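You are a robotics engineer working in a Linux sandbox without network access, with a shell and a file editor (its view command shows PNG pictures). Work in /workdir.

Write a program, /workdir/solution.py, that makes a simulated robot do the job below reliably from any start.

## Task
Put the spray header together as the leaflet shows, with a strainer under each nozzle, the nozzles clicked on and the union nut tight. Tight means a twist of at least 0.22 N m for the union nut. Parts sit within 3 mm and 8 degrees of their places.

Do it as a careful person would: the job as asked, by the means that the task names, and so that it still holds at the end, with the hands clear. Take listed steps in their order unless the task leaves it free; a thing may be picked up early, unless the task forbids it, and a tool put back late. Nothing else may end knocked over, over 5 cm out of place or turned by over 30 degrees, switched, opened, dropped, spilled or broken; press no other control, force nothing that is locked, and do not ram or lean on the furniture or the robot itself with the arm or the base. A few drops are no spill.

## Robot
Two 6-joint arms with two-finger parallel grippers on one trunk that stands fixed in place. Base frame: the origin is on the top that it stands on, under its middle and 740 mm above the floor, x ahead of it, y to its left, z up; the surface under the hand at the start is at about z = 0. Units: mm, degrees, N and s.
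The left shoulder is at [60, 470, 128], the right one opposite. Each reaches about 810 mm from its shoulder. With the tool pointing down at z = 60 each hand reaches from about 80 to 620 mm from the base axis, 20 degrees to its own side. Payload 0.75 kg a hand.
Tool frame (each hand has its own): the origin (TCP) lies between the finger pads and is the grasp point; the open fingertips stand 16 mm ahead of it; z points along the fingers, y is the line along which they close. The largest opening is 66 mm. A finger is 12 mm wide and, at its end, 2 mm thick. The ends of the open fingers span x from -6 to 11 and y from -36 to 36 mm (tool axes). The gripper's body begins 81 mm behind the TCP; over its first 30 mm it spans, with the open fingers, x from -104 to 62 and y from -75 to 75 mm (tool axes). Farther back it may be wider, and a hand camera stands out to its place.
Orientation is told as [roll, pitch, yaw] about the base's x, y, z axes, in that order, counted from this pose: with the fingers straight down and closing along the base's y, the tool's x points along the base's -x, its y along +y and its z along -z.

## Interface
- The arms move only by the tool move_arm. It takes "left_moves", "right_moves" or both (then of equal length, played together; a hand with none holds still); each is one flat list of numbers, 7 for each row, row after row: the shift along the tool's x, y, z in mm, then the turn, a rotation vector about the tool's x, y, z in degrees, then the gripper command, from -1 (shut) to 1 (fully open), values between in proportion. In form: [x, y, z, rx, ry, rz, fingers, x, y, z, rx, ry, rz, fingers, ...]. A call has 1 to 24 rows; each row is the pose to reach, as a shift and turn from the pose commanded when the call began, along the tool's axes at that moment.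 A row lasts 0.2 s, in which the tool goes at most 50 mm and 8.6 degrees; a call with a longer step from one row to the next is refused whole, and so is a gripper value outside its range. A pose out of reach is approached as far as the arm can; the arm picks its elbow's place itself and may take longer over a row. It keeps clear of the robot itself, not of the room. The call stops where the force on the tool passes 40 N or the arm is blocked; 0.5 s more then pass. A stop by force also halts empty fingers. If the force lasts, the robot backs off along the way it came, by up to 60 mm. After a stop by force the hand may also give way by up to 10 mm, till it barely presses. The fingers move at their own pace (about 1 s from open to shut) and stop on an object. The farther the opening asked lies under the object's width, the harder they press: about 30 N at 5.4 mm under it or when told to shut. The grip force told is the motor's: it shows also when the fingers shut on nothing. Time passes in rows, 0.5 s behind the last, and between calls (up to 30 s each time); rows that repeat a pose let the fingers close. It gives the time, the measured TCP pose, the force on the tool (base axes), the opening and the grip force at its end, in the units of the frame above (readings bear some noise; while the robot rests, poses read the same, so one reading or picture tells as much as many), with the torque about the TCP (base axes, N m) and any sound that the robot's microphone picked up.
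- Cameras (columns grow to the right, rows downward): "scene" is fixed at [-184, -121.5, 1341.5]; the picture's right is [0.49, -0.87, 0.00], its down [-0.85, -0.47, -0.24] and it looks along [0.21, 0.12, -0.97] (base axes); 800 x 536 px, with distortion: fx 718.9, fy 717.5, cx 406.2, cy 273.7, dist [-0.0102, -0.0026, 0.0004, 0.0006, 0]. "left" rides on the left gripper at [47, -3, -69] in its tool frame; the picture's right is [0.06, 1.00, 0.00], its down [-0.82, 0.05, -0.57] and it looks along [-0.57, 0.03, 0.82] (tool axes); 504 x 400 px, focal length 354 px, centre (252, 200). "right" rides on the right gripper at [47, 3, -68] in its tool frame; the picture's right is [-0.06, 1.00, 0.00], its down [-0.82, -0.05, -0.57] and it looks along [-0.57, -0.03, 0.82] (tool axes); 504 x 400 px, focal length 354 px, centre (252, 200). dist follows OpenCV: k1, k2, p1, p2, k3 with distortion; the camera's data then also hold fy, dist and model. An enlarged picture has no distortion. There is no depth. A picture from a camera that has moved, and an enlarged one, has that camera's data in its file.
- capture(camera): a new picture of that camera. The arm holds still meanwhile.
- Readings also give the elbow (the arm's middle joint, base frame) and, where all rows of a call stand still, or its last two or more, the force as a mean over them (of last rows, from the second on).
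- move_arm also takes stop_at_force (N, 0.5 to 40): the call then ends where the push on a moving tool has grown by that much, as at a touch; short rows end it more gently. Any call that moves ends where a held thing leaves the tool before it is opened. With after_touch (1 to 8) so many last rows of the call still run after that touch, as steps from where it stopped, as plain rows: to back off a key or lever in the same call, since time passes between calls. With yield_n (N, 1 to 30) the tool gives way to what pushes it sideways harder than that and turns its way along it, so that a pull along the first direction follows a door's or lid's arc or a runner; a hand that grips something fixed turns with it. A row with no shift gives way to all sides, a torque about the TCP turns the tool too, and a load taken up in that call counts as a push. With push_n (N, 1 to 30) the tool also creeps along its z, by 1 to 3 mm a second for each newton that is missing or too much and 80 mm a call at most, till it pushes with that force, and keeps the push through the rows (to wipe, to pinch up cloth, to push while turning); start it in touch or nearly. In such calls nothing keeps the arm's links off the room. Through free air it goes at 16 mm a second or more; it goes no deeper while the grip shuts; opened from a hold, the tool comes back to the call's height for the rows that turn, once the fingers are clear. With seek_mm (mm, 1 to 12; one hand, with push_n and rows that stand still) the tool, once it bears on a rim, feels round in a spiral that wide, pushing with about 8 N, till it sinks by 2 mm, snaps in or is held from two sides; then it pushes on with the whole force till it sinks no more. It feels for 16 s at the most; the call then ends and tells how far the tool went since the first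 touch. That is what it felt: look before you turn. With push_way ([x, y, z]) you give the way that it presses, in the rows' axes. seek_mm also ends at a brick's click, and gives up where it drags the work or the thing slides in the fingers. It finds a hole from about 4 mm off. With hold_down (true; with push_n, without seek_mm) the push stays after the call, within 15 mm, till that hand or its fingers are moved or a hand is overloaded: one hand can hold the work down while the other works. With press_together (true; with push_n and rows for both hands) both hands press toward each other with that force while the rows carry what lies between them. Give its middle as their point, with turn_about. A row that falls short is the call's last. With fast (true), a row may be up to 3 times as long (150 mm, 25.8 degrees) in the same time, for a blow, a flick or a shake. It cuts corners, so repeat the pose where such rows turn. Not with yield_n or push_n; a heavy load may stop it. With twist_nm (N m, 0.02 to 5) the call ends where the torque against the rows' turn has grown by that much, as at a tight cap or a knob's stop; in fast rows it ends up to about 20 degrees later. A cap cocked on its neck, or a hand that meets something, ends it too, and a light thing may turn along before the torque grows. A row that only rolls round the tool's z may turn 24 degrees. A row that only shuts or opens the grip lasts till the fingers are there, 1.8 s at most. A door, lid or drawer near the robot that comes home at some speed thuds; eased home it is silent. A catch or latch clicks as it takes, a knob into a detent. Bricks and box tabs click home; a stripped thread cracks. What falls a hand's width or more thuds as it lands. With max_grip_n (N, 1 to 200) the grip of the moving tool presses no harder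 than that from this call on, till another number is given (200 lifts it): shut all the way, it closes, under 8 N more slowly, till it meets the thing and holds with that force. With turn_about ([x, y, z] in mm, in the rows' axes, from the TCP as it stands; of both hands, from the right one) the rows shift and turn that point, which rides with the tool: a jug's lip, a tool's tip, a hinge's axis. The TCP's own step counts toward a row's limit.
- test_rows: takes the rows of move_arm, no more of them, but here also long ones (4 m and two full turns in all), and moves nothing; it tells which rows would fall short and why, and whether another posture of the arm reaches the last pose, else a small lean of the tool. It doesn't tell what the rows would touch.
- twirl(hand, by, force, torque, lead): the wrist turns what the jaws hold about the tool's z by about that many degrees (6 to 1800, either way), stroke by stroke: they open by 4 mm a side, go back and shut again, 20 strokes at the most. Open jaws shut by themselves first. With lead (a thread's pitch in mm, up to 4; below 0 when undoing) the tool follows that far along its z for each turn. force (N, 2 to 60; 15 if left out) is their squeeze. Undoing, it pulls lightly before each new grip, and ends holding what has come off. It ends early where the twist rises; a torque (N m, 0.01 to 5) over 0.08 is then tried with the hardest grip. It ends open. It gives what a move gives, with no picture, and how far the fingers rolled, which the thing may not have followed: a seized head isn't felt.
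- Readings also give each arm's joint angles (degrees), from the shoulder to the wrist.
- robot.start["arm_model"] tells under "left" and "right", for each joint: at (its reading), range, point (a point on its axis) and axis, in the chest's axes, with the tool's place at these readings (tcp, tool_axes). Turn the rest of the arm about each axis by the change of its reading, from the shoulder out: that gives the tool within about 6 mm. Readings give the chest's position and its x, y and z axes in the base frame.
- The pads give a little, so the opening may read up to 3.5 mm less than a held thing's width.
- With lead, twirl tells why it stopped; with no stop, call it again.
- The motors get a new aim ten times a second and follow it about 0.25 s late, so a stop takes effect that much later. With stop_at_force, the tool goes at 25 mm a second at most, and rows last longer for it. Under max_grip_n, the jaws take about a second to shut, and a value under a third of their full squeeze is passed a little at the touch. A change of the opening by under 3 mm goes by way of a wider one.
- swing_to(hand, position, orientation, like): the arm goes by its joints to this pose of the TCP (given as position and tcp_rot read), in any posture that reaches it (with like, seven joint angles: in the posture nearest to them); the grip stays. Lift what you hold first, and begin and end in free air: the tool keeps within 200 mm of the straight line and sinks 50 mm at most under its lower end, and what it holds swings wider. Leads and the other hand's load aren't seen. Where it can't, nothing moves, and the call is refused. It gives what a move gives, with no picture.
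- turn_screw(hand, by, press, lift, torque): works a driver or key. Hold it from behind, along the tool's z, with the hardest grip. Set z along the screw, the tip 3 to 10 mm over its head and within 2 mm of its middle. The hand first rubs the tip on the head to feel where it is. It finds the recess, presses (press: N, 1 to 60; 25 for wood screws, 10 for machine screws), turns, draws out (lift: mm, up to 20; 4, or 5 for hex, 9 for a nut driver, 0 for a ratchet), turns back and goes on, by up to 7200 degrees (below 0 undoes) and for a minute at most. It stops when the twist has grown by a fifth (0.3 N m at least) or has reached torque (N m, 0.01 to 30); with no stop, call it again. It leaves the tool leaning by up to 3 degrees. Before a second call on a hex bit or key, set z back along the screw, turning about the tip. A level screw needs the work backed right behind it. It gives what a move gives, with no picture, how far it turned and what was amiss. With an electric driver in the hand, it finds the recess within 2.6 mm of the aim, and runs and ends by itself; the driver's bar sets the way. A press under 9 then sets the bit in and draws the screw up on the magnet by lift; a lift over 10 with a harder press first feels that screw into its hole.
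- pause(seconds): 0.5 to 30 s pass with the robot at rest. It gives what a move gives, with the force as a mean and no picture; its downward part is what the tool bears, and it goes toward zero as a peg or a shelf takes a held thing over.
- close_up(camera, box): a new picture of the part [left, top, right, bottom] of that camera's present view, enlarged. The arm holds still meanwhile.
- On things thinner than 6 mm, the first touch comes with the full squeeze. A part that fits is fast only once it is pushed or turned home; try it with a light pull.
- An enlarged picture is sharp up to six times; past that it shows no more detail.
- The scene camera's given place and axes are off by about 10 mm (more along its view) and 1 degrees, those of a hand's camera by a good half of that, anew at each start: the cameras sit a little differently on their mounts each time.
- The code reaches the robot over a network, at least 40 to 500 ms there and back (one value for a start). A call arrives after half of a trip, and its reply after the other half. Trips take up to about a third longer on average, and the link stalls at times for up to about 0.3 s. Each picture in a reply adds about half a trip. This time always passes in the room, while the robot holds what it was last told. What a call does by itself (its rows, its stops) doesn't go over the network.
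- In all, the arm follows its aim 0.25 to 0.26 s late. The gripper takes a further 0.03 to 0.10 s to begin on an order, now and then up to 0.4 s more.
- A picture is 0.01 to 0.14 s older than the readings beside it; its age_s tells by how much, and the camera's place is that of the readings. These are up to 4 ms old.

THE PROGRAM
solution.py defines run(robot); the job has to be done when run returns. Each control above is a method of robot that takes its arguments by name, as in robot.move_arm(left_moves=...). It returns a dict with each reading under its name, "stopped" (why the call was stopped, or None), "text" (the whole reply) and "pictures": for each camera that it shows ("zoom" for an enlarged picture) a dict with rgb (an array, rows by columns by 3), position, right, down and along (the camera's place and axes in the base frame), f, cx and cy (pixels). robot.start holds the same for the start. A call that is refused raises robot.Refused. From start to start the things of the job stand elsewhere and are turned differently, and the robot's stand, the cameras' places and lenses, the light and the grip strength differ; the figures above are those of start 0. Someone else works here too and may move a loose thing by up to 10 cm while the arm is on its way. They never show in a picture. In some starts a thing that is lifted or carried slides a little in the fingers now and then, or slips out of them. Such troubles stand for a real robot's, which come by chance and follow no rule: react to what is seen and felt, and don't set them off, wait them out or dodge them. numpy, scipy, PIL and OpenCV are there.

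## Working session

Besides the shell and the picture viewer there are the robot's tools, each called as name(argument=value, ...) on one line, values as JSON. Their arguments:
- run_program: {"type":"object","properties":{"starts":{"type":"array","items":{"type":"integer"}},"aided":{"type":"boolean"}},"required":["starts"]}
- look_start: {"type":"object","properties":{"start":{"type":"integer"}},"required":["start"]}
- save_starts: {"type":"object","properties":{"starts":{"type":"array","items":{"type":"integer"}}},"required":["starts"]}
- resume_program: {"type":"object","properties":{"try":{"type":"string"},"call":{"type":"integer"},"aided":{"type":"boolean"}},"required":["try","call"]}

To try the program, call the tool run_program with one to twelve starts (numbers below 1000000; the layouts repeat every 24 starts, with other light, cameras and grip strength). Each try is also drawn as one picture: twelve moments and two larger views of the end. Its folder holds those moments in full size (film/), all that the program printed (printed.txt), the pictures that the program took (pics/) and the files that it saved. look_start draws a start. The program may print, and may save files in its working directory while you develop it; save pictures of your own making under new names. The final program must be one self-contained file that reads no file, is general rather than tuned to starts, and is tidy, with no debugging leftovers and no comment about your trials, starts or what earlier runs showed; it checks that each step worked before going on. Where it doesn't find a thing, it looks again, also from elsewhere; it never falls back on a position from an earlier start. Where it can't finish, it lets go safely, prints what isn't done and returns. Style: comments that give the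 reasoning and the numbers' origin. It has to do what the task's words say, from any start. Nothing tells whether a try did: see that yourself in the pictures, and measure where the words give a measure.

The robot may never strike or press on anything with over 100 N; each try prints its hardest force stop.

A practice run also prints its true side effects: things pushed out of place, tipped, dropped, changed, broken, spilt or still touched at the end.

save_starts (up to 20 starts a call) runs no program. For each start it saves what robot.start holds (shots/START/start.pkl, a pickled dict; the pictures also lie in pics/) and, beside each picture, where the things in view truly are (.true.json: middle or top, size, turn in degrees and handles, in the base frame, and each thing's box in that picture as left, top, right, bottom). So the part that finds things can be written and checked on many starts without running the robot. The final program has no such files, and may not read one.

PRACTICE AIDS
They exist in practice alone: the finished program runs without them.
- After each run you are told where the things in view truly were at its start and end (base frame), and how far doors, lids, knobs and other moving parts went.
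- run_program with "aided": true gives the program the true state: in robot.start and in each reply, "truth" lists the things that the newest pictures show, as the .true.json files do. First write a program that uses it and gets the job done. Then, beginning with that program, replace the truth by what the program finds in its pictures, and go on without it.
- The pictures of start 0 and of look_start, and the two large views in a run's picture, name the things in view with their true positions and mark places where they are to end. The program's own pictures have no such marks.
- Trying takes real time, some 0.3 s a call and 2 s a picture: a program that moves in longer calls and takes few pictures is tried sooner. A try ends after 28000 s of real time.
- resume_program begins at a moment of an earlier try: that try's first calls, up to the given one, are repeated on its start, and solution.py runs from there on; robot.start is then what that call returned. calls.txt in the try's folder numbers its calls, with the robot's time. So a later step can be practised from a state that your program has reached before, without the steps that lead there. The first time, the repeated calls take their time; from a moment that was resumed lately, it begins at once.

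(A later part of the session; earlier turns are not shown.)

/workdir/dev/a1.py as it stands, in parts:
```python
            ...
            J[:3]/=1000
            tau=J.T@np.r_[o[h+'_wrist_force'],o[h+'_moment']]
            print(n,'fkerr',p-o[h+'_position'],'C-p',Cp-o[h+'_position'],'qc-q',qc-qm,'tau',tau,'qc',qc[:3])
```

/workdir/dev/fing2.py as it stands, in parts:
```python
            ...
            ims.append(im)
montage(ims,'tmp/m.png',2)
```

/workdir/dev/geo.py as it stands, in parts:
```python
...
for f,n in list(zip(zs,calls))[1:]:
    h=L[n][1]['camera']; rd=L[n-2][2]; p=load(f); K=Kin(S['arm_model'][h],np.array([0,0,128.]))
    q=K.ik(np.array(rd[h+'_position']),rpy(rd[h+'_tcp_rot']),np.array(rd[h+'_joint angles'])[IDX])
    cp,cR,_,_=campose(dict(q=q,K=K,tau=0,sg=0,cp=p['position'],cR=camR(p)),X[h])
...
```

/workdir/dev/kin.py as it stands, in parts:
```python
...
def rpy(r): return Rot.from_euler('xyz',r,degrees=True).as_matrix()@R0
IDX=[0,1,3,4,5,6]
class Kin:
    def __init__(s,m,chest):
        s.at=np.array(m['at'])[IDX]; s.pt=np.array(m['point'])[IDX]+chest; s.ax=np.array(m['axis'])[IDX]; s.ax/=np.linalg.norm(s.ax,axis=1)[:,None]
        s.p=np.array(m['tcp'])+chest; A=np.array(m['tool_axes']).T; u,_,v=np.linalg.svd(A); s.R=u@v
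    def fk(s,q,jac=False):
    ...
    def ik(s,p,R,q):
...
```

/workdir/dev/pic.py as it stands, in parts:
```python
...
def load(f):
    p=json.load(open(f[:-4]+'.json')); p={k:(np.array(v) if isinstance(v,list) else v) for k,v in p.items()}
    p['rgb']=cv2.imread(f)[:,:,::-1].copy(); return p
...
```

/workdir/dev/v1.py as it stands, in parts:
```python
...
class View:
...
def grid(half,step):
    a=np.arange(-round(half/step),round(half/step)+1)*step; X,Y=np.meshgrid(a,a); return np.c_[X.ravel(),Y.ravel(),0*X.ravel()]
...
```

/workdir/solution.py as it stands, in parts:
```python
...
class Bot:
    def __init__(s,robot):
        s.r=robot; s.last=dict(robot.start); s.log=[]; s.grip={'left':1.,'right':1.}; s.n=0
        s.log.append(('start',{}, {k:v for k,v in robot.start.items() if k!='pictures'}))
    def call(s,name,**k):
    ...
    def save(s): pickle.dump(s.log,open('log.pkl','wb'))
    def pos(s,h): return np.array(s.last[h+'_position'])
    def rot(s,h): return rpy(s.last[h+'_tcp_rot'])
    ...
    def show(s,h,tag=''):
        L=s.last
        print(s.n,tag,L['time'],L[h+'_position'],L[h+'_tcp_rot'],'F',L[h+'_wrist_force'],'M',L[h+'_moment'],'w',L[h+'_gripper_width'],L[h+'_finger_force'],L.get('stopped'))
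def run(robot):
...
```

```bash
mkdir -p /workdir/src && cd /workdir && cat > src/a_base.py <<'E'
import cv2
import numpy as np
from scipy.optimize import least_squares
from scipy.spatial.transform import Rotation

UP = np.array([0.0, 0.0, 1.0])
DOWN = np.diag([-1.0, 1.0, -1.0])       # the tool's axes at roll = pitch = yaw = 0
JOINTS = [0, 1, 3, 4, 5, 6]             # the third of the seven readings is no real joint
TIP = np.array([3.5, -0.5, 16.0])       # middle between the fingers' ends, in tool axes


def unit(v):
    return v / np.linalg.norm(v, axis=-1, keepdims=True)


def flat(v):
    """The level part of a vector."""
    return np.array([v[0], v[1], 0.0])


def at(p, z):
    return np.array([p[0], p[1], z], float)


def span(a, b):
    """Distance on the table."""
    return float(np.hypot(a[0] - b[0], a[1] - b[1]))


def heading(angle):
    return np.array([np.cos(np.radians(angle)), np.sin(np.radians(angle)), 0.0])


def turn(v):
    """Rotation matrix of a rotation vector in degrees."""
    return cv2.Rodrigues(np.radians(np.asarray(v, float)))[0]


def rotvec(R):
    return Rotation.from_matrix(R).as_rotvec(degrees=True)


def axes(angles):
    """The tool's axes at [roll, pitch, yaw]; roll and pitch ride with the yaw."""
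    return Rotation.from_euler("xyz", angles, degrees=True).as_matrix() @ DOWN


class Arm:
    """One arm. A pose is six numbers: the true place of TIP, then roll, pitch and yaw."""

    def __init__(self, robot, hand):
        start = robot.start
        model = start["arm_model"][hand]
        chest = np.array(start["chest position"])
        self.robot, self.hand = robot, hand
        self.side = 1 if hand == "left" else -1
        self.zero = np.array(model["at"])[JOINTS]
        self.limits = np.array(model["range"])[JOINTS]
        self.pivots = np.array(model["point"])[JOINTS] + chest
        self.spindles = unit(np.array(model["axis"])[JOINTS])
        self.skews = np.array([np.cross(np.eye(3), a) for a in self.spindles])
        self.tcp = np.array(model["tcp"]) + chest
        self.tool = Rotation.from_matrix(np.array(model["tool_axes"]).T).as_matrix()
        self.shoulder = self.pivots[1]
        self.errors = np.zeros(24)      # see ERROR_SPREAD
        self.opening = 66.0
        self.q = self.zero
        self.take(start)
        self.pull = np.zeros(6)
        picture = start["pictures"][hand]
        p, R = self.chain(self.q)[:2]
        self.mount = R.T @ (picture["position"] - p), R.T @ picture_axes(picture)

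    # Kinematics

    def chain(self, q):
        """TCP, tool axes and each joint's line for joint angles q (one set or many)."""
        a = np.radians(q - self.zero)[..., None, None]
        steps = np.eye(3) + np.sin(a) * self.skews + (1 - np.cos(a)) * (self.skews @ self.skews)
        R, t, lines = np.eye(3), np.zeros(3), []
        for i, pivot in enumerate(self.pivots):
            point = R @ pivot + t
            lines.append((point, R @ self.spindles[i]))
            R = R @ steps[..., i, :, :]
            t = point - R @ pivot
        return R @ self.tcp + t, R @ self.tool, lines

    def real(self, q, errors=None):
        """The angles that the links truly stand at when the motors read q."""
        e = self.errors if errors is None else errors
        return q + e[:6] + e[6:12] * np.sin(np.radians(q)) + e[12:18] * np.cos(np.radians(q))

    def frame(self, q, true=True):
        """Place, axes and Jacobian (per degree): of the true TIP, or of the TCP as it is read."""
        p, R, lines = self.chain(self.real(q) if true else q)
        if true:
            p = p + R @ TIP
        points, spindles = np.array(lines).transpose(1, 0, 2)
        return p, R, np.vstack([np.radians(np.cross(spindles, p - points)).T, spindles.T])

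    def solve(self, p, R, q, true=True):
        """Joint readings for a pose, by Newton's method from q; None out of reach."""
        for _ in range(30):
            p1, R1, J = self.frame(q, true)
            step = np.linalg.solve(J, np.r_[p - p1, rotvec(R @ R1.T)])
            q = q + step * min(1, 20 / max(abs(step).max(), 1e-9))
            if abs(step).max() < 0.01:
                return q
        return None

    def camera(self, q, errors=None):
        """True place and axes of the hand's camera."""
        e = self.errors if errors is None else errors
        p, R, _ = self.chain(self.real(q, e))
        return p + R @ (self.mount[0] + e[18:21]), R @ self.mount[1] @ turn(e[21:24])

    def bearing(self, p):
        return np.degrees(np.arctan2(p[1] - self.shoulder[1], p[0] - self.shoulder[0]))

    def pose(self):
        """The present pose. The yaw is counted through the wrist's roll, so it does not wrap."""
        p, R, _ = self.frame(self.q)
        angles = Rotation.from_matrix(R @ DOWN).as_euler("xyz", degrees=True)
        angles[2] += 360 * np.round((self.q[5] - self.q[0] - angles[2]) / 360)
        return np.r_[p, angles]

    def take(self, reply):
        """Keeps a reply's readings. The TCP is read more finely than the joints, so they come from it."""
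        read = {key[len(self.hand) + 1:]: value for key, value in reply.items() if key.startswith(self.hand)}
        rough = np.array(read["joint angles"])[JOINTS]
        fine = self.solve(np.array(read["position"]), axes(read["tcp_rot"]), rough, true=False)
        self.q = rough if fine is None else fine
        self.width, self.force = read["gripper_width"], np.array(read["wrist_force"])
        self.reply = reply

    # Motion

    def play(self, q):
        """Degrees by which each joint trails its command while it moves (friction over stiffness).

        The shoulder's share grows with the weight it bears, that is with the reach.
        """
        reach = span(self.chain(q)[0], self.shoulder)
        return np.array([0.15, 0.1 + 0.0013 * reach, 0.45, 0.1, 0.24, 0.24])

    def rows(self, track, openings):
        """Rows that lead the joints along a track, each one ahead by its play, and that lead at the end."""
        p0, R0, _ = self.chain(self.q + self.pull)
        rows, pull, last = [], self.pull, self.q
        for q, opening in zip(track, openings):
            moves = abs(q - last) > 0.02
            pull = np.where(moves, np.sign(q - last) * self.play(q), pull)
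            last = np.where(moves, q, last)
            p, R, _ = self.chain(last + pull)
            rows += [*(R0.T @ (p - p0)), *rotvec(R0.T @ R), np.clip(opening / 33 - 1, -1, 1)]
        return [float(x) for x in rows], last + pull

    def drive(self, track, opening=None, **options):
        """Follows a list of joint angles, with the jaws told to this opening; says why it stopped, if it did."""
        if opening is not None:
            self.opening = opening
        for i in range(0, len(track), 20):       # 20 rows of 8 degrees stay under half a turn
            part = track[i:i + 20]
            rows, aim = self.rows(part, [self.opening] * len(part))
            self.take(self.robot.move_arm(**{self.hand + "_moves": rows}, **options))
            self.pull = np.clip(aim - self.q, -1.3 * self.play(self.q), 1.3 * self.play(self.q))
            if self.reply["stopped"]:
                return self.reply["stopped"]
        return None

    def track(self, poses, speed=36.0):
        """Joint angles along straight lines through the poses, `speed` mm a row, easing into the last."""
        here, q, track = self.pose(), self.q, []
        for k, pose in enumerate(poses):
            way = np.asarray(pose, float) - here
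            count = max(1, int(np.ceil(max(np.linalg.norm(way[:3]) / speed, np.linalg.norm(way[3:]) / 7))))
            shares = list(np.arange(1, count + 1) / count)
            if k == len(poses) - 1 and (count > 1 or np.linalg.norm(way[:3]) > 12):
                shares[-1:] = [1 - 0.45 / count, 1 - 0.12 / count, 1]
            for share in shares:
                step = here + share * way
                q = self.solve(step[:3], axes(step[3:]), q)
                if q is None:
                    raise Trouble(f"the {self.hand} hand cannot reach {np.round(step)}")
                track.append(q)
            here = here + way
        return track

    def move(self, *poses, speed=36.0, **options):
        return self.drive(self.track(poses, speed), **options)

    def jaws(self, opening, **options):
        self.drive([self.q], opening, **options)

    def look(self, box=None):
        """A picture from the hand's camera, or an enlarged part of it."""
        if box is None:
            picture = self.robot.capture(camera=self.hand)["pictures"][self.hand]
        else:
            picture = self.robot.close_up(camera=self.hand, box=box)["pictures"]["zoom"]
        return View(self, picture)


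class Trouble(Exception):
    """A step cannot be done."""


def picture_axes(picture):
    return Rotation.from_matrix(np.c_[picture["right"], picture["down"], picture["along"]]).as_matrix()
E
cat > dev/dbg.py <<'E'

import pickle
np.set_printoptions(precision=2,suppress=True,linewidth=200)
class Spy:
    def __init__(s,robot):
        s.r=robot; s.start=robot.start; s.Refused=robot.Refused; s.log=[('start',{},s.slim(robot.start))]; s.n=0; s.truth=robot.start.get('truth'); s.t=0
    def slim(s,o):
        d={a:b for a,b in o.items() if a not in('pictures',)}
        d['pictures']={c:{a:b for a,b in p.items() if a!='rgb'} for c,p in o.get('pictures',{}).items()}
        return d
    def __getattr__(s,name):
        def f(**k):
            o=getattr(s.r,name)(**k); s.n+=1; s.log.append((name,k,s.slim(o))); s.truth=o.get('truth',s.truth); s.t=o.get('time',s.t)
            return o
        return f
    def save(s): pickle.dump(s.log,open('log.pkl','wb'))
E
cat > dev/x1.py <<'E'
def run(robot):
    r=Spy(robot); rng=np.random.default_rng(0); out=[]
    try:
      A=[Arm(r,h) for h in('left','right')]
      for a in A: a.move([260,330*a.side,240,0,0,0])
      for a in A:
        for k in range(8):
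            rad=[200,300,400,480,540,540,450,350][k]; b=-a.side*rng.uniform(55,72); p=a.shoulder+rad*heading(b)
            g=np.r_[p[:2],110,0,0,b+a.side*rng.uniform(0,130)]
            def sh(t,g): print(a.hand[0],rad,t,a.pose()-g,'pull',a.pull)
            a.move(g+[10,0,50,0,0,0]); 
            g1=g+[0,0,12,0,0,0]; a.move(g1+[0,0,15,0,0,0],g1); sh('hover',g1)
            g2=g+[0,0,3,0,0,0]; a.move(g2,speed=5); sh('near ',g2)
            for i in range(2):
                p,R,J=a.frame(a.q); d=np.zeros(6); d[3:5]=np.linalg.solve(J[:2,3:5],(g[:3]-p)[:2]); a.drive([a.q+d]); sh('trim ',g2)
            g3=a.pose()-[0,0,12,0,0,0]; a.move(g3,speed=4); sh('in   ',g3)
        a.move([260,330*a.side,240,0,0,0])
    finally: r.save()
E
cat src/a_base.py dev/dbg.py dev/x1.py > solution.py
```

```text
(no output)
```

run_program(starts=[0,3], aided=true)

```text
start 0: the program ran to its end; ended at 139 s after 100 calls; force stops 0; side effects: none; picture: runs/008_start0/film.png
truly, at the start (base frame, mm): spray header middle [203.0, 62.0, 20.0], turned -108.0 degrees; jet strainer middle [61.0, 302.0, 16.0], turned 111.0 degrees; jet strainer middle [103.0, 318.0, 16.0], turned 111.0 degrees; jet strainer middle [144.0, 333.0, 16.0], turned 111.0 degrees; jet strainer middle [185.0, 349.0, 16.0], turned 111.0 degrees; jet strainer middle [77.0, 261.0, 16.0], turned 111.0 degrees; jet strainer middle [118.0, 277.0, 16.0], turned 111.0 degrees; jet strainer middle [159.0, 292.0, 16.0], turned 111.0 degrees; jet strainer middle [200.0, 308.0, 16.0], turned 111.0 degrees; flow restrictor middle [337.0, 173.0, 14.0], turned 127.0 degrees; sealing washer middle [336.0, 129.0, 4.0], turned 87.0 degrees; hose tail middle [352.0, 63.0, 22.0], turned 94.0 degrees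; red nozzle middle [148.0, -133.0, 17.0], turned 99.0 degrees; blue nozzle middle [88.0, -191.0, 17.0], turned 85.0 degrees; blue nozzle middle [33.0, -217.0, 17.0], turned 105.0 degrees; red nozzle middle [223.0, -139.0, 17.0], turned 76.0 degrees
truly, at the end (base frame, mm): spray header middle [203.0, 62.0, 20.0], turned -108.0 degrees; jet strainer middle [61.0, 302.0, 16.0], turned 111.0 degrees; jet strainer middle [103.0, 318.0, 16.0], turned 111.0 degrees; jet strainer middle [144.0, 333.0, 16.0], turned 111.0 degrees; jet strainer middle [185.0, 349.0, 16.0], turned 111.0 degrees; jet strainer middle [77.0, 261.0, 16.0], turned 111.0 degrees; jet strainer middle [118.0, 277.0, 16.0], turned 111.0 degrees; jet strainer middle [159.0, 292.0, 16.0], turned 111.0 degrees; jet strainer middle [200.0, 308.0, 16.0], turned 111.0 degrees; flow restrictor middle [337.0, 173.0, 14.0], turned 127.0 degrees; sealing washer middle [336.0, 129.0, 4.0], turned 87.0 degrees; hose tail middle [352.0, 63.0, 22.0], turned 94.0 degrees; red nozzle middle [148.0, -133.0, 17.0], turned 99.0 degrees; blue nozzle middle [88.0, -191.0, 17.0], turned 85.0 degrees; blue nozzle middle [33.0, -217.0, 17.0], turned 105.0 degrees; red nozzle middle [223.0, -139.0, 17.0], turned 76.0 degrees
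 trim  [ 0.13 -1.62 -4.16 -0.5   0.6   0.58] pull [-0.17  0.14  0.29  0.13 -0.31  0.22]
r 400 in    [ 0.45  0.53 -1.68 -0.1   0.3   0.  ] pull [-0.16  0.18  0.59  0.13 -0.31  0.21]
r 480 hover [-1.6   0.28 -7.8  -0.9  -0.1   0.13] pull [-0.13 -0.12  0.31  0.13 -0.14  0.07]
r 480 near  [-1.75 -0.81 -4.68 -0.9   0.1   0.13] pull [-0.2  -0.94  0.46  0.1  -0.31 -0.26]
r 480 trim  [-0.55 -0.95 -4.81 -0.6  -0.2   0.13] pull [-0.18 -0.76  0.14 -0.13 -0.16 -0.28]
r 480 trim  [ 1.16  1.11 -4.52  0.1  -0.4   0.23] pull [-0.14 -0.72  0.14 -0.01  0.15 -0.17]
r 480 in    [ 1.4  0.1 -1.  -0.   0.   0. ] pull [ 0.    0.53  0.54 -0.01 -0.16 -0.03]
r 540 hover [-0.6   2.45 -3.89 -0.3   0.1   0.22] pull [-0.06 -1.05  0.59  0.02 -0.31  0.26]
r 540 near  [-1.11 -0.94 -1.59 -0.3   0.1   0.02] pull [-0.2  -0.71 -0.03  0.13 -0.15  0.15]
r 540 trim  [-0.16 -0.59 -1.7  -0.2  -0.1  -0.18] pull [-0.15 -0.69 -0.09 -0.13 -0.31 -0.  ]
r 540 trim  [ 0.06 -0.57 -1.41 -0.2  -0.2  -0.28] pull [-0.16 -0.65 -0.1   0.13 -0.31 -0.11]
r 540 in    [-0.41 -0.67 -0.2   0.1   0.    0.  ] pull [-0.15 -0.47 -0.18  0.07  0.14 -0.1 ]
r 540 hover [-0.58  0.04 -0.21  0.   -0.1   0.16] pull [ 0.06 -0.83  0.46  0.13 -0.28  0.31]
r 540 near  [-0.24  0.8   1.8   0.2   0.   -0.04] pull [-0.2  -0.84  0.59  0.13 -0.31  0.1 ]
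r 540 trim  [-0.74 -2.17 -0.53 -0.2  -0.5  -0.24] pull [-0.2  -0.62 -0.26 -0.07  0.31 -0.11]
r 540 trim  [ 0.43 -0.18 -0.61  0.4  -0.1  -0.24] pull [-0.16 -0.48 -0.52 -0.03  0.   -0.08]
r 540 in    [ 0.19 -1.48 -2.51 -0.2  -0.2  -0.  ] pull [-0.11 -0.74 -0.15  0.01  0.01 -0.04]
r 450 hover [-2.18 -2.57 -0.21  0.   -0.1   0.11] pull [-0.02  0.89 -0.55  0.    0.14  0.16]
r 450 near  [-1.84 -3.13 -3.9  -0.6  -0.1   0.11] pull [-0.2   0.79 -0.49  0.13 -0.01 -0.28]
r 450 trim  [ 1.14 -0.09 -5.71  0.3  -0.1   0.11] pull [ 0.04  0.59 -0.54 -0.13 -0.06 -0.02]
r 450 trim  [-0.35 -0.41 -5.79  0.1   0.2   0.01] pull [ 0.02  0.6  -0.56  0.11  0.13 -0.09]
r 450 in    [-1.38 -3.55 -3.89 -0.6   0.1   0.  ] pull [ 0.06  0.77 -0.45  0.07 -0.03 -0.02]
r 350 hover [-0.25 -2.   -1.49 -0.3   0.1  -0.04] pull [ 0.17  0.62  0.07  0.13 -0.22  0.19]
r 350 near  [-1.52 -2.06 -1.07 -0.3   0.4   0.46] pull [ 0.12  0.6   0.17 -0.02 -0.31  0.23]
r 350 trim  [-0.84 -0.52 -1.9   0.1   0.    0.56] pull [ 0.09  0.63 -0.03 -0.13 -0.17  0.29]
r 350 trim  [-0.84 -0.62 -2.1   0.1   0.    0.56] pull [ 0.1   0.64 -0.07 -0.13 -0.31  0.29]
r 350 in    [-0.26 -2.75 -1.   -0.2  -0.1  -0.  ] pull [ 0.11  0.72 -0.17  0.09 -0.04  0.23]

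start 3: the program ran to its end; ended at 143 s after 100 calls; force stops 0; side effects: none; picture: runs/008_start3/film.png
truly, at the start (base frame, mm): spray header middle [199.0, 21.0, 20.0], turned -100.0 degrees; jet strainer middle [214.0, 309.0, 16.0], turned 109.0 degrees; jet strainer middle [255.0, 323.0, 16.0], turned 109.0 degrees; jet strainer middle [297.0, 337.0, 16.0], turned 109.0 degrees; jet strainer middle [339.0, 352.0, 16.0], turned 109.0 degrees; jet strainer middle [228.0, 267.0, 16.0], turned 109.0 degrees; jet strainer middle [270.0, 282.0, 16.0], turned 109.0 degrees; jet strainer middle [311.0, 296.0, 16.0], turned 109.0 degrees; jet strainer middle [353.0, 310.0, 16.0], turned 109.0 degrees; flow restrictor middle [309.0, 117.0, 14.0], turned 93.0 degrees; sealing washer middle [338.0, 73.0, 4.0], turned 89.0 degrees; hose tail middle [341.0, 14.0, 22.0], turned 64.0 degrees; red nozzle middle [76.0, -61.0, 17.0], turned 60.0 degrees; blue nozzle middle [219.0, -229.0, 17.0], turned 93.0 degrees; blue nozzle middle [164.0, -165.0, 17.0], turned 64.0 degrees; red nozzle middle [228.0, -183.0, 17.0], turned 92.0 degrees
truly, at the end (base frame, mm): spray header middle [199.0, 21.0, 20.0], turned -100.0 degrees; jet strainer middle [214.0, 309.0, 16.0], turned 109.0 degrees; jet strainer middle [255.0, 323.0, 16.0], turned 109.0 degrees; jet strainer middle [297.0, 337.0, 16.0], turned 109.0 degrees; jet strainer middle [339.0, 352.0, 16.0], turned 109.0 degrees; jet strainer middle [228.0, 267.0, 16.0], turned 109.0 degrees; jet strainer middle [270.0, 282.0, 16.0], turned 109.0 degrees; jet strainer middle [311.0, 296.0, 16.0], turned 109.0 degrees; jet strainer middle [353.0, 310.0, 16.0], turned 109.0 degrees; flow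 restrictor middle [309.0, 117.0, 14.0], turned 93.0 degrees; sealing washer middle [338.0, 73.0, 4.0], turned 89.0 degrees; hose tail middle [341.0, 14.0, 22.0], turned 64.0 degrees; red nozzle middle [76.0, -61.0, 17.0], turned 60.0 degrees; blue nozzle middle [219.0, -229.0, 17.0], turned 93.0 degrees; blue nozzle middle [164.0, -165.0, 17.0], turned 64.0 degrees; red nozzle middle [228.0, -183.0, 17.0], turned 92.0 degrees
8 -0.18 -1.81 -0.1  -0.1  -0.02] pull [-0.18 -0.66  0.15  0.13 -0.07 -0.31]
r 400 in    [-1.53 -0.57 -4.77  0.1   0.5   0.  ] pull [-0.19  0.27 -0.01 -0.12  0.13 -0.24]
r 480 hover [-0.54  0.54 -5.29 -0.8   0.1  -0.17] pull [ 0.07 -0.12  0.59 -0.12 -0.31  0.  ]
r 480 near  [-0.3  -0.02 -4.99 -0.6  -0.   -0.07] pull [-0.2  -0.94  0.46 -0.04 -0.25 -0.31]
r 480 trim  [-0.1  -0.62 -6.39 -0.6  -0.   -0.17] pull [-0.14 -0.89  0.11 -0.13  0.03 -0.31]
r 480 trim  [ 0.   -0.52 -6.19 -0.6  -0.   -0.17] pull [-0.14 -0.91  0.18  0.13 -0.31 -0.31]
r 480 in    [-0.45 -0.7  -4.77 -0.5   0.4   0.1 ] pull [-0.    0.25  0.25 -0.13 -0.13  0.  ]
r 540 hover [ -2.89  -2.96 -12.67  -1.8    1.6    0.12] pull [ 0.02 -1.04  0.59  0.04 -0.31  0.25]
r 540 near  [ 1.03  0.84 -0.31  0.2  -0.2  -0.38] pull [-0.09 -0.84  0.45 -0.07  0.07 -0.08]
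r 540 trim  [ 1.12  1.07 -0.21  0.3  -0.2  -0.38] pull [-0.06 -0.83  0.45  0.13  0.31 -0.06]
r 540 trim  [ 0.06 -0.14 -0.19 -0.    0.1  -0.38] pull [-0.1  -0.84  0.48  0.13  0.18 -0.1 ]
r 540 in    [-0.41  0.44  0.09  0.5  -0.1   0.  ] pull [-0.06 -0.34 -0.34 -0.12  0.31 -0.05]
r 540 hover [-1.85  0.77 -1.31  0.1  -0.1  -0.04] pull [-0.12 -0.8   0.2   0.02  0.03 -0.06]
r 540 near  [-1.72  0.38  1.49  0.2  -0.1  -0.04] pull [-0.2  -0.64  0.46  0.13 -0.3  -0.31]
r 540 trim  [ 2.01 -0.76  0.67  0.5  -0.5  -0.04] pull [ 0.02 -0.67  0.34 -0.07 -0.15 -0.08]
r 540 trim  [ 0.41  0.04 -0.1   0.4   0.   -0.04] pull [ 0.02 -0.48 -0.15  0.13  0.26 -0.1 ]
r 540 in    [ 0.19  0.36  1.71  0.1   0.2  -0.  ] pull [ 0.06 -0.7   0.58  0.03 -0.28 -0.06]
r 450 hover [ 0.55 -1.54  1.89  0.4  -0.1  -0.29] pull [ 0.2   0.89 -0.1  -0.04  0.12  0.05]
r 450 near  [-1.16 -1.23 -1.69 -0.2   0.1   0.41] pull [ 0.1   0.77 -0.    0.02 -0.08  0.15]
r 450 trim  [-0.64  0.03 -2.69  0.    0.1   0.41] pull [ 0.1   0.61  0.04 -0.13 -0.31  0.17]
r 450 trim  [ 0.45  0.02 -2.81  0.1  -0.2   0.51] pull [ 0.09  0.61  0.01  0.03 -0.15  0.19]
r 450 in    [ 0.11 -1.46 -1.4  -0.2  -0.1   0.  ] pull [ 0.12  0.73  0.11  0.13 -0.13  0.18]
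r 350 hover [-1.67 -2.05  0.29 -0.1  -0.2   0.36] pull [-0.1   0.72 -0.11  0.13 -0.13  0.28]
r 350 near  [-0.79 -1.46 -1.89 -0.1   0.2  -0.04] pull [-0.1   0.6   0.02 -0.01 -0.05  0.25]
r 350 trim  [ 0.11 -0.18 -3.39  0.1   0.1  -0.34] pull [-0.02  0.38 -0.02 -0.13 -0.21  0.06]
r 350 trim  [-0.09 -0.06 -3.5   0.2   0.1  -0.24] pull [-0.02  0.42 -0.08  0.08 -0.16  0.18]
r 350 in    [-1.82 -1.57 -2.87 -0.1   0.5   0.1 ] pull [ 0.01  0.47 -0.04 -0.13 -0.06  0.31]
```

```bash
cd /workdir && cat > dev/a3.py <<'E'
import pickle,sys; sys.path.insert(0,'dev')
from kin import *
np.set_printoptions(precision=2,suppress=True,linewidth=200,sign=' ',floatmode='fixed')
L=pickle.load(open(sys.argv[1]+'/log.pkl','rb')); h=sys.argv[2]
s=L[0][2]
K=Kin(s['arm_model'][h],np.array([0,0,128.]))
Cp=np.array(s[h+'_position'])+[0.5,0,6]; CR=R0.copy(); qp=np.array(s[h+'_joint angles'])[IDX]; cp=qp; t=0
for n,(name,k,o) in enumerate(L):
    if name=='move_arm' and h+'_moves' in k:
        r=np.array(k[h+'_moves'][-7:]); Cp=Cp+CR@r[:3]; CR=CR@Rot.from_rotvec(r[3:6],degrees=True).as_matrix()
        q=np.array(o[h+'_joint angles'])[IDX]
        qm=K.ik(np.array(o[h+'_position']),rpy(o[h+'_tcp_rot']),q); qc=K.ik(Cp,CR,q)
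        print('%2d %.1f'%(len(k[h+'_moves'])//7,o['time']-L[n-1][2]['time']),'dc',(qc-cp)[:5],'dq',(qm-qp)[:5],'lag',(qc-qm)[:5]); qp=qm; cp=qc
E
python dev/a3.py runs/008_start0 right
```

```text
11 2.7 dc [-29.01 -57.07  66.58   0.40 -10.97] dq [-29.12 -56.19  66.21   0.29 -11.25] lag [ 0.11 -0.88  0.37  0.11  0.28]
 7 2.0 dc [ 32.64  -6.75  20.99  -0.57 -13.57] dq [ 32.32  -8.06  21.22  -0.40 -12.94] lag [ 0.43  0.43  0.14 -0.07 -0.35]
 4 1.4 dc [ 2.60  1.52  6.76  0.21 -7.74] dq [ 2.42  1.35  7.02  0.26 -7.63] lag [ 0.61  0.60 -0.11 -0.12 -0.46]
 4 1.4 dc [-0.30  0.75  1.38 -0.19 -2.05] dq [-0.02  0.90  1.27 -0.13 -2.12] lag [ 0.33  0.45 -0.01 -0.18 -0.39]
 1 0.7 dc [ 0.00 -0.00  0.00 -0.09 -0.88] dq [ 0.11  0.04  0.01 -0.21 -0.66] lag [ 0.21  0.41 -0.01 -0.06 -0.61]
 1 0.8 dc [ 0.00 -0.00  0.00 -0.00 -0.16] dq [-0.10  0.07  0.05  0.07 -0.31] lag [ 0.32  0.34 -0.07 -0.13 -0.47]
 5 1.6 dc [-0.00  1.15  2.41  0.01 -2.80] dq [ 0.01  0.88  2.33 -0.01 -2.89] lag [ 0.30  0.61  0.02 -0.11 -0.37]
 6 1.8 dc [-11.07  17.17 -28.60   0.22  11.28] dq [-10.85  17.53 -27.93   0.10  11.00] lag [ 0.08  0.24 -0.65  0.00 -0.10]
 4 1.3 dc [ 1.90  0.94  7.13 -0.21 -7.94] dq [ 1.60  0.75  6.44 -0.09 -7.39] lag [ 0.39  0.44  0.04 -0.12 -0.65]
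 4 1.4 dc [-0.00  0.59  1.19  0.20 -1.87] dq [ 0.06  0.48  1.33  0.01 -2.17] lag [ 0.33  0.54 -0.10  0.07 -0.35]
 1 0.8 dc [ 0.00 -0.00  0.00 -0.00 -0.64] dq [-0.00  0.07  0.07  0.12 -0.30] lag [ 0.33  0.47 -0.17 -0.06 -0.69]
 1 0.8 dc [-0.00 -0.00  0.00 -0.24 -0.15] dq [ 0.04  0.23 -0.08  0.01 -0.51] lag [ 0.29  0.25 -0.09 -0.32 -0.33]
 5 1.6 dc [-0.01  1.23  1.90 -0.00 -2.68] dq [ 0.04  1.11  1.89 -0.10 -2.70] lag [ 0.25  0.37 -0.09 -0.22 -0.31]
 7 2.0 dc [ -5.68  16.23 -33.54  -0.03  17.33] dq [ -5.44  16.26 -32.46  -0.12  16.66] lag [ 0.01  0.35 -1.17 -0.13  0.36]
 4 1.4 dc [ 1.44  0.27  7.50  0.18 -7.48] dq [ 1.40  0.39  6.34  0.21 -6.78] lag [ 0.05  0.22 -0.01 -0.16 -0.34]
 4 1.4 dc [-0.29  0.44  1.16 -0.20 -1.68] dq [-0.20  0.52  1.17 -0.10 -1.67] lag [-0.03  0.15 -0.03 -0.26 -0.36]
 1 0.7 dc [-0.00 -0.00 -0.00 -0.08  0.59] dq [ 0.01  0.06  0.23 -0.02  0.02] lag [-0.05  0.08 -0.26 -0.33  0.21]
 1 0.8 dc [ 0.00 -0.00  0.00 -0.07 -0.81] dq [-0.02 -0.02  0.05 -0.33 -0.04] lag [-0.02  0.10 -0.31 -0.06 -0.55]
 5 1.6 dc [-0.01  1.18  1.57  0.00 -2.03] dq [-0.00  1.12  1.15 -0.02 -1.96] lag [-0.03  0.16  0.11 -0.04 -0.62]
11 2.8 dc [  9.76  14.11 -34.46   0.04  19.39] dq [  9.57  13.89 -32.96   0.25  18.29] lag [ 0.16  0.37 -1.39 -0.26  0.48]
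 4 1.3 dc [ 1.05 -0.52  8.91  0.18 -7.80] dq [ 1.24 -0.04  7.96 -0.06 -7.32] lag [-0.02 -0.11 -0.44 -0.02  0.01]
 1 0.8 dc [-0.30 -1.20  1.35  0.16 -1.59] dq [-0.12 -0.02  1.18  0.20 -1.13] lag [-0.20 -1.29 -0.27 -0.05 -0.45]
 1 0.8 dc [-0.00 -0.00  0.00 -0.54 -0.31] dq [-0.02 -0.18  0.32 -0.27 -0.46] lag [-0.18 -1.11 -0.59 -0.33 -0.30]
 1 0.8 dc [ 0.00 -0.00  0.00 -0.00 -0.37] dq [-0.03 -0.04 -0.00 -0.12 -0.68] lag [-0.15 -1.07 -0.59 -0.20  0.01]
 5 1.5 dc [-0.01  1.89  1.85  0.00 -2.40] dq [-0.15  0.62  1.51 -0.00 -2.13] lag [-0.01  0.20 -0.25 -0.20 -0.26]
 7 2.0 dc [ -1.83  21.42 -51.09   0.52  29.52] dq [ -1.64  20.88 -48.89   0.47  28.39] lag [-0.20  0.75 -2.45 -0.15  0.87]
 4 1.4 dc [  1.25  -7.62  19.60  -0.23 -13.17] dq [  1.13  -5.02  17.07  -0.21 -11.97] lag [-0.08 -1.86  0.07 -0.16 -0.33]
 4 1.3 dc [-0.29 -0.95  3.02  0.21 -2.18] dq [-0.10 -1.27  3.60  0.00 -2.32] lag [-0.27 -1.53 -0.51  0.04 -0.18]
 1 0.8 dc [ 0.00 -0.00  0.00 -0.39 -0.44] dq [-0.04 -0.02  0.06 -0.09 -0.24] lag [-0.23 -1.51 -0.57 -0.26 -0.38]
 1 0.8 dc [ 0.00  0.00 -0.00  0.26 -0.09] dq [ 0.01 -0.04  0.02 -0.08 -0.04] lag [-0.24 -1.47 -0.59  0.07 -0.43]
 5 1.6 dc [-0.00 -0.23  2.99  0.00 -2.29] dq [-0.02 -0.41  3.08  0.06 -2.74] lag [-0.22 -1.28 -0.67  0.00  0.03]
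13 3.2 dc [  5.68   4.17 -17.25   0.11  14.19] dq [  5.47   2.64 -16.56   0.08  13.89] lag [-0.01  0.25 -1.36  0.03  0.32]
 4 1.4 dc [  1.01  -5.23  14.84   0.09 -10.85] dq [  0.97  -3.36  13.58   0.06 -10.14] lag [ 0.03 -1.62 -0.10  0.05 -0.39]
 4 1.3 dc [-0.30 -0.12  1.95  0.04 -1.82] dq [ 0.01 -0.11  1.54 -0.04 -1.65] lag [-0.28 -1.64  0.31  0.14 -0.57]
 1 0.8 dc [-0.00 -0.00  0.00 -0.35  0.74] dq [ 0.01 -0.22  0.84 -0.15  0.00] lag [-0.29 -1.41 -0.53 -0.07  0.16]
 1 0.8 dc [ 0.00 -0.00  0.00 -0.00 -1.16] dq [-0.03 -0.14  0.27 -0.05 -0.85] lag [-0.26 -1.27 -0.80 -0.02 -0.15]
 5 1.6 dc [ 0.00 -0.34  3.28  0.00 -2.54] dq [-0.05 -0.08  2.91 -0.04 -2.55] lag [-0.21 -1.53 -0.44  0.02 -0.13]
 8 2.1 dc [ -6.66 -20.33  22.70   0.60  -1.47] dq [ -6.75 -20.64  22.65   0.76  -1.95] lag [-0.12 -1.22 -0.39 -0.15  0.35]
 4 1.4 dc [ 1.46  1.44  7.22 -0.39 -7.40] dq [ 1.48 -0.18  7.34 -0.50 -7.22] lag [-0.14  0.40 -0.51 -0.04  0.17]
 4 1.4 dc [-0.29  0.77  1.22  0.20 -1.57] dq [-0.04  0.87  1.15 -0.06 -1.42] lag [-0.39  0.30 -0.44  0.23  0.02]
 1 0.8 dc [ 0.00 -0.00  0.00 -0.35 -1.19] dq [-0.24  0.20  0.05  0.10 -1.14] lag [-0.16  0.11 -0.49 -0.21 -0.03]
 1 0.8 dc [-0.00  0.00 -0.00  0.53  0.40] dq [ 0.02 -0.00  0.02  0.28  0.21] lag [-0.18  0.11 -0.51  0.03  0.16]
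 5 1.5 dc [-0.00  0.65  2.50  0.00 -2.42] dq [-0.04  0.49  2.39  0.04 -2.26] lag [-0.14  0.28 -0.40 -0.01  0.00]
 7 2.0 dc [ -1.41 -21.27  14.96  -0.43   5.64] dq [ -1.30 -19.97  14.50  -0.44   5.62] lag [-0.25 -1.02  0.05 -0.00  0.03]
 4 1.4 dc [ 1.77  2.04  6.36  0.19 -7.75] dq [ 1.50  0.89  6.32  0.05 -7.56] lag [ 0.02  0.13  0.10  0.13 -0.16]
 4 1.4 dc [-0.00  0.52  1.16  0.08 -1.68] dq [ 0.05  0.54  1.06  0.24 -1.41] lag [-0.03  0.11  0.20 -0.02 -0.44]
 1 0.7 dc [ 0.00 -0.00  0.00 -0.23 -0.59] dq [ 0.03 -0.03  0.20 -0.05 -0.73] lag [-0.06  0.14  0.00 -0.20 -0.30]
 1 0.8 dc [ 0.00 -0.00  0.00 -0.13 -0.29] dq [-0.01 -0.00  0.05  0.00 -0.04] lag [-0.06  0.14 -0.04 -0.33 -0.54]
 5 1.6 dc [-0.01  0.72  1.97 -0.00 -2.17] dq [-0.01  0.46  2.08 -0.22 -2.45] lag [-0.05  0.41 -0.15 -0.11 -0.27]
 9 2.4 dc [-32.21 -24.31  -3.99   0.47  27.13] dq [-32.42 -23.46  -3.29   0.53  26.61] lag [ 0.16 -0.44 -0.85 -0.17  0.25]
```

```bash
cd /workdir && cat > dev/x2.py <<'E'
def run(robot):
    r=Spy(robot); rng=np.random.default_rng(0); out=[]
    try:
      A=[Arm(r,h) for h in('left','right')]
      for a in A: a.move([260,330*a.side,240,0,0,0])
      a=A[1]
      def watch(tag,n=3):
          s=tag; p0=np.array(a.reply['right_position']); j0=np.array(a.reply['right_joint angles'])[JOINTS]
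          for i in range(n):
              a.take(r.pause(seconds=0.5)); s+=' | %s'%(np.array(a.reply['right_position'])-p0)
          print(s,np.array(a.reply['right_joint angles'])[JOINTS]-j0)
      for rad in (300,520):
            b=65; p=a.shoulder+rad*heading(b); g=np.r_[p[:2],110,0,0,30]
            a.move(g+[10,0,50,0,0,0]); watch('far')
            a.move(g+[0,0,27,0,0,0],g+[0,0,12,0,0,0]); watch('hover')
            a.move(g+[0,0,3,0,0,0],speed=5); watch('near')
            for j,st in ((4,.15),(3,.1),(2,.25),(1,.4),(0,.1)):
                s=[]; q0=np.array(a.reply['right_joint angles'])[JOINTS]; qq=a.q.copy()
                for sg in [1]*8+[-1]*8:
                    d=np.zeros(6); d[j]=sg*st; p0,R0,_=a.chain(a.q); p,R,_=a.chain(a.q+d)
                    row=[*(R0.T@(p-p0)),*rotvec(R0.T@R),1.]
                    a.take(r.move_arm(right_moves=[float(x) for x in row*3])); s.append(a.q[j]-qq[j])
                print('joint',j,'step',st,np.array(s),'others',a.q-qq)
    finally: r.save()
E
cat src/a_base.py dev/dbg.py dev/x2.py > solution.py
```

```text
(no output)
```

run_program(starts=[0])

```text
start 0: the program ran to its end; ended at 221 s after 186 calls; force stops 0; side effects: none; picture: runs/009_start0/film.png
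truly, at the start (base frame, mm): spray header middle [203.0, 62.0, 20.0], turned -108.0 degrees; jet strainer middle [61.0, 302.0, 16.0], turned 111.0 degrees; jet strainer middle [103.0, 318.0, 16.0], turned 111.0 degrees; jet strainer middle [144.0, 333.0, 16.0], turned 111.0 degrees; jet strainer middle [185.0, 349.0, 16.0], turned 111.0 degrees; jet strainer middle [77.0, 261.0, 16.0], turned 111.0 degrees; jet strainer middle [118.0, 277.0, 16.0], turned 111.0 degrees; jet strainer middle [159.0, 292.0, 16.0], turned 111.0 degrees; jet strainer middle [200.0, 308.0, 16.0], turned 111.0 degrees; flow restrictor middle [337.0, 173.0, 14.0], turned 127.0 degrees; sealing washer middle [336.0, 129.0, 4.0], turned 87.0 degrees; hose tail middle [352.0, 63.0, 22.0], turned 94.0 degrees; red nozzle middle [148.0, -133.0, 17.0], turned 99.0 degrees; blue nozzle middle [88.0, -191.0, 17.0], turned 85.0 degrees; blue nozzle middle [33.0, -217.0, 17.0], turned 105.0 degrees; red nozzle middle [223.0, -139.0, 17.0], turned 76.0 degrees
truly, at the end (base frame, mm): spray header middle [203.0, 62.0, 20.0], turned -108.0 degrees; jet strainer middle [61.0, 302.0, 16.0], turned 111.0 degrees; jet strainer middle [103.0, 318.0, 16.0], turned 111.0 degrees; jet strainer middle [144.0, 333.0, 16.0], turned 111.0 degrees; jet strainer middle [185.0, 349.0, 16.0], turned 111.0 degrees; jet strainer middle [77.0, 261.0, 16.0], turned 111.0 degrees; jet strainer middle [118.0, 277.0, 16.0], turned 111.0 degrees; jet strainer middle [159.0, 292.0, 16.0], turned 111.0 degrees; jet strainer middle [200.0, 308.0, 16.0], turned 111.0 degrees; flow restrictor middle [337.0, 173.0, 14.0], turned 127.0 degrees; sealing washer middle [336.0, 129.0, 4.0], turned 87.0 degrees; hose tail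 middle [352.0, 63.0, 22.0], turned 94.0 degrees; red nozzle middle [148.0, -133.0, 17.0], turned 99.0 degrees; blue nozzle middle [88.0, -191.0, 17.0], turned 85.0 degrees; blue nozzle middle [33.0, -217.0, 17.0], turned 105.0 degrees; red nozzle middle [223.0, -139.0, 17.0], turned 76.0 degrees
far | [0.1 0.2 0.1] | [0.1 0.4 0.3] | [0.4 0.6 0.3] [ 0.   0.  -0.1  0.  -0.1  0. ]
hover | [-0.1 -0.1 -0.3] | [-0.2 -0.2 -0.5] | [ 0.  -0.3 -0.8] [0.  0.  0.1 0.1 0.  0. ]
near | [-0.1 -0.2 -0.3] | [-0.1 -0.3 -0.5] | [-0.1 -0.1 -0.9] [-0.1  0.   0.1  0.   0.   0. ]
joint 4 step 0.15 [0.05 0.09 0.23 0.27 0.61 0.59 1.02 1.02 1.02 1.03 0.81 0.79 0.79 0.46 0.4  0.4 ] others [-0.16  0.45  0.11  0.2   0.4  -0.03]
joint 3 step 0.1 [-0.    0.   -0.06  0.47  0.47  0.47  0.48  0.42  0.42  0.42  0.42  0.44  0.44  0.44  0.44 -0.03] others [-0.04  0.07 -0.08 -0.03 -0.21  0.17]
joint 2 step 0.25 [0.06 0.1  0.3  0.57 0.99 1.4  1.57 1.85 1.86 1.83 1.49 1.39 1.33 0.86 0.59 0.5 ] others [ 0.02 -0.02  0.5   0.07 -0.04 -0.21]
joint 1 step 0.4 [0.05 0.63 0.86 1.39 1.53 2.14 2.24 2.87 2.91 2.93 2.85 2.38 2.18 1.46 1.16 0.79] others [ 0.1   0.79 -0.36 -0.11 -0.23  0.24]
joint 0 step 0.1 [0.01 0.01 0.09 0.09 0.13 0.13 0.24 0.3  0.33 0.33 0.31 0.31 0.13 0.1  0.05 0.08] others [ 0.08 -0.34 -0.11  0.14  0.11 -0.06]
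far | [0.3 0.1 0.2] | [0.3 0.1 0.2] | [0.4 0.1 0.2] [ 0.   0.1 -0.2 -0.1  0.1  0. ]
hover | [0.  0.  0.1] | [0.  0.  0.3] | [0.  0.  0.5] [ 0.  -0.1  0.1  0.  -0.1  0.1]
near | [ 0.  -0.1  0.1] | [-0.1 -0.2  0.3] | [-0.1 -0.3  0.4] [ 0.  -0.1  0.1  0.   0.   0. ]
joint 4 step 0.15 [0.12 0.11 0.15 0.19 0.34 0.38 0.86 0.92 0.82 0.82 0.92 0.99 0.79 0.72 0.15 0.17] others [-0.02 -0.22 -0.03 -0.06  0.17  0.29]
joint 3 step 0.1 [0.   0.   0.   0.33 0.33 0.27 0.83 0.83 0.91 0.91 0.55 0.55 0.55 0.55 0.55 0.19] others [-0.02 -0.22  0.04  0.19 -0.07 -0.02]
joint 2 step 0.25 [0.01 0.57 0.78 0.79 0.95 1.26 1.38 1.83 1.83 1.81 1.54 1.07 1.05 0.94 0.31 0.39] others [-0.01 -0.12  0.39 -0.05  0.   -0.01]
joint 1 step 0.4 [ 0.01 -0.    0.17  0.77  0.78  1.49  1.72  2.31  2.47  2.5   2.51  2.42  2.37  1.91  1.28  1.2 ] others [ 0.    1.2  -0.49 -0.23  0.19  0.01]
joint 0 step 0.1 [-0.02 -0.01  0.16  0.19  0.35  0.37  0.48  0.55  0.55  0.56  0.57  0.53  0.45  0.28  0.3   0.11] others [ 0.11 -0.72  0.59  0.01 -0.73  0.01]
```

```bash
cd /workdir && cat > dev/a4.py <<'E'
import pickle,sys; sys.path.insert(0,'dev')
from kin import *
np.set_printoptions(precision=2,suppress=True,linewidth=200,sign=' ',floatmode='fixed')
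L=pickle.load(open(sys.argv[1]+'/log.pkl','rb')); h=sys.argv[2]
s=L[0][2]
K=Kin(s['arm_model'][h],np.array([0,0,128.]))
Cp=np.array(s[h+'_position'])+[0.5,0,6]; CR=R0.copy(); D=[]
for n,(name,k,o) in enumerate(L):
    if name=='move_arm' and h+'_moves' in k:
        r=np.array(k[h+'_moves'][-7:]); Cp=Cp+CR@r[:3]; CR=CR@Rot.from_rotvec(r[3:6],degrees=True).as_matrix()
    if n<3: continue
    q=np.array(o[h+'_joint angles'])[IDX]
    qm=K.ik(np.array(o[h+'_position']),rpy(o[h+'_tcp_rot']),q); qc=K.ik(Cp,CR,q); p,R,J=K.fk(qm,True)
    tau=J[:3].T@o[h+'_wrist_force']/1000+J[3:].T@o[h+'_moment']
    D.append((qc,qm,tau,q))
    if 106<n<139: print(n,'lag',(qc-qm)[:5],'tau',tau[:5],q[3:5],o[h+'_position'])
qc,qm,tau,q=[np.array(a) for a in zip(*D)]
import matplotlib; matplotlib.use('Agg'); import matplotlib.pyplot as P
f,ax=P.subplots(6,1,figsize=(15,13))
for j in range(6):
    lag=(qc-qm)[:,j]; c=np.polyfit(lag,tau[:,j],1); print(j,c,c[0]*57.3,np.std(tau[:,j]-np.polyval(c,lag))/c[0])
    ax[j].plot(lag,'.-'); ax[j].plot((tau[:,j]-c[1])/c[0],'.-'); ax[j].grid()
P.tight_layout(); P.savefig('tmp/m.png',dpi=90)
E
python dev/a4.py runs/009_start0 right
```

```text
107 lag [-0.13 -1.23 -0.36 -0.13 -0.04] tau [ 0.27 -1.08 -3.48  0.06 -2.60] [  0.10  88.20] [282.1, 2.9, 129.4]
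108 lag [-0.13 -1.19 -0.41 -0.13  0.12] tau [-0.35  0.13 -1.09 -0.12 -1.26] [  0.10  88.20] [282.0, 2.8, 129.5]
109 lag [-0.14 -1.24 -0.60 -0.08  0.23] tau [ 0.02  0.32 -1.53  0.03 -1.69] [  0.10  88.20] [281.7, 2.0, 128.1]
110 lag [-0.14 -1.24 -0.56 -0.08  0.34] tau [ 0.17  0.14 -1.61  0.07 -1.69] [  0.10  88.20] [281.7, 2.0, 128.3]
111 lag [-0.14 -1.15 -0.64 -0.06  0.34] tau [-0.05  0.37 -1.18  0.02 -1.42] [  0.10  88.40] [281.5, 1.2, 128.7]
112 lag [-0.14 -1.15 -0.61 -0.06  0.45] tau [ 0.05  0.26 -1.35  0.02 -1.53] [  0.10  88.40] [281.5, 1.2, 128.9]
113 lag [-0.12 -1.09 -0.65 -0.26  0.12] tau [ 0.11  1.42  1.06  0.07  0.08] [  0.30  88.90] [280.2, -0.2, 129.2]
114 lag [-0.11 -1.10 -0.57 -0.26  0.21] tau [ 0.20  0.64 -0.37  0.13 -0.79] [  0.30  88.90] [280.3, -0.2, 129.5]
115 lag [-0.13 -1.02 -0.67 -0.20  0.16] tau [-0.11  1.05 -0.03  0.01 -0.75] [  0.30  89.00] [280.3, -0.2, 129.7]
116 lag [-0.13 -1.00 -0.69 -0.20  0.01] tau [-0.18  0.57 -0.18 -0.01 -0.62] [  0.30  89.00] [280.3, -0.3, 129.8]
117 lag [-0.15 -0.95 -0.68  0.02 -0.24] tau [ 0.58  0.73  0.12  0.27 -0.16] [  0.10  89.10] [280.7, -0.8, 130.3]
118 lag [-0.15 -0.97 -0.59  0.02 -0.46] tau [ 0.31  0.67  0.09  0.17 -0.20] [  0.10  89.10] [280.7, -0.7, 130.6]
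119 lag [-0.11 -0.97 -0.51 -0.03 -0.41] tau [ 0.22  0.88  0.64  0.09  0.28] [  0.10  88.90] [281.3, 0.1, 131.0]
120 lag [-0.13 -0.93 -0.54  0.02 -0.49] tau [-0.08  1.26  0.66 -0.06  0.07] [  0.10  88.80] [281.4, 0.2, 131.2]
121 lag [-0.14 -0.96 -0.44 -0.02 -0.07] tau [-0.12 -0.48 -1.75 -0.09 -1.30] [  0.10  88.30] [282.2, 2.4, 131.5]
122 lag [-0.14 -0.95 -0.42 -0.02 -0.24] tau [-0.10 -0.17 -1.48 -0.08 -1.22] [  0.10  88.20] [282.2, 2.4, 131.6]
123 lag [-0.13 -0.93 -0.46  0.08 -0.22] tau [-0.10 -0.19 -1.33 -0.07 -1.07] [  0.10  88.20] [282.2, 2.3, 131.6]
124 lag [-0.12 -0.94 -0.43  0.18 -0.25] tau [-0.04 -0.42 -1.39 -0.05 -1.02] [  0.10  88.20] [282.3, 2.3, 131.7]
125 lag [-0.13 -0.93 -0.41  0.28 -0.28] tau [-0.17  0.25 -0.09 -0.12 -0.20] [  0.10  88.20] [282.2, 2.3, 131.9]
126 lag [-0.11 -0.87 -0.52  0.05 -0.00] tau [ 0.09 -0.64 -2.80 -0.04 -2.16] [  0.40  88.00] [281.6, 3.2, 131.9]
127 lag [-0.11 -0.86 -0.50  0.15 -0.02] tau [ 0.14  0.59 -0.11  0.02 -0.40] [  0.40  88.00] [281.6, 3.2, 132.0]
128 lag [-0.14 -0.81 -0.63  0.31  0.13] tau [ 0.18 -1.21 -2.97  0.02 -2.01] [  0.40  87.90] [281.6, 3.3, 131.8]
129 lag [-0.12 -0.82 -0.57 -0.15 -0.02] tau [ 0.41  1.23  1.54  0.06  0.63] [  0.90  88.00] [279.8, 3.8, 132.1]
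130 lag [-0.11 -0.83 -0.51 -0.05 -0.07] tau [-0.54  1.07  1.20 -0.26  0.42] [  0.90  88.00] [279.9, 3.8, 132.3]
131 lag [-0.09 -0.80 -0.53 -0.23 -0.03] tau [ 0.25  0.65  1.00  0.02  0.47] [  0.90  88.00] [279.9, 3.9, 132.5]
132 lag [-0.07 -0.82 -0.47 -0.33 -0.06] tau [ 0.03  0.42 -0.36 -0.01 -0.58] [  0.90  88.00] [280.1, 3.9, 132.6]
133 lag [-0.10 -0.72 -0.63 -0.07 -0.01] tau [-0.14  1.29  1.56 -0.01  0.63] [  0.60  88.10] [280.8, 3.1, 132.7]
134 lag [-0.09 -0.73 -0.57 -0.17 -0.06] tau [-0.17  1.08  1.09  0.01  0.29] [  0.60  88.10] [280.9, 3.1, 132.9]
135 lag [-0.09 -0.75 -0.50 -0.27 -0.11] tau [ 0.08  1.12  0.89  0.10  0.10] [  0.60  88.20] [280.9, 3.2, 133.1]
136 lag [-0.09 -0.75 -0.48 -0.37 -0.13] tau [ 0.02  0.71  0.43  0.06 -0.11] [  0.60  88.20] [280.9, 3.2, 133.2]
137 lag [-0.07 -0.69 -0.57 -0.47 -0.10] tau [ 0.24  0.67  0.65  0.18  0.15] [  0.60  88.20] [281.0, 2.9, 133.3]
138 lag [-0.12 -0.74 -0.46 -0.21 -0.17] tau [ 0.51  0.46  0.36  0.26 -0.01] [  0.30  88.20] [281.8, 2.7, 133.4]Traceback (most recent call last):
  File "/workdir/dev/a4.py", line 18, in <module>
    import matplotlib; matplotlib.use('Agg'); import matplotlib.pyplot as P
    ^^^^^^^^^^^^^^^^^
ModuleNotFoundError: No module named 'matplotlib'
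```

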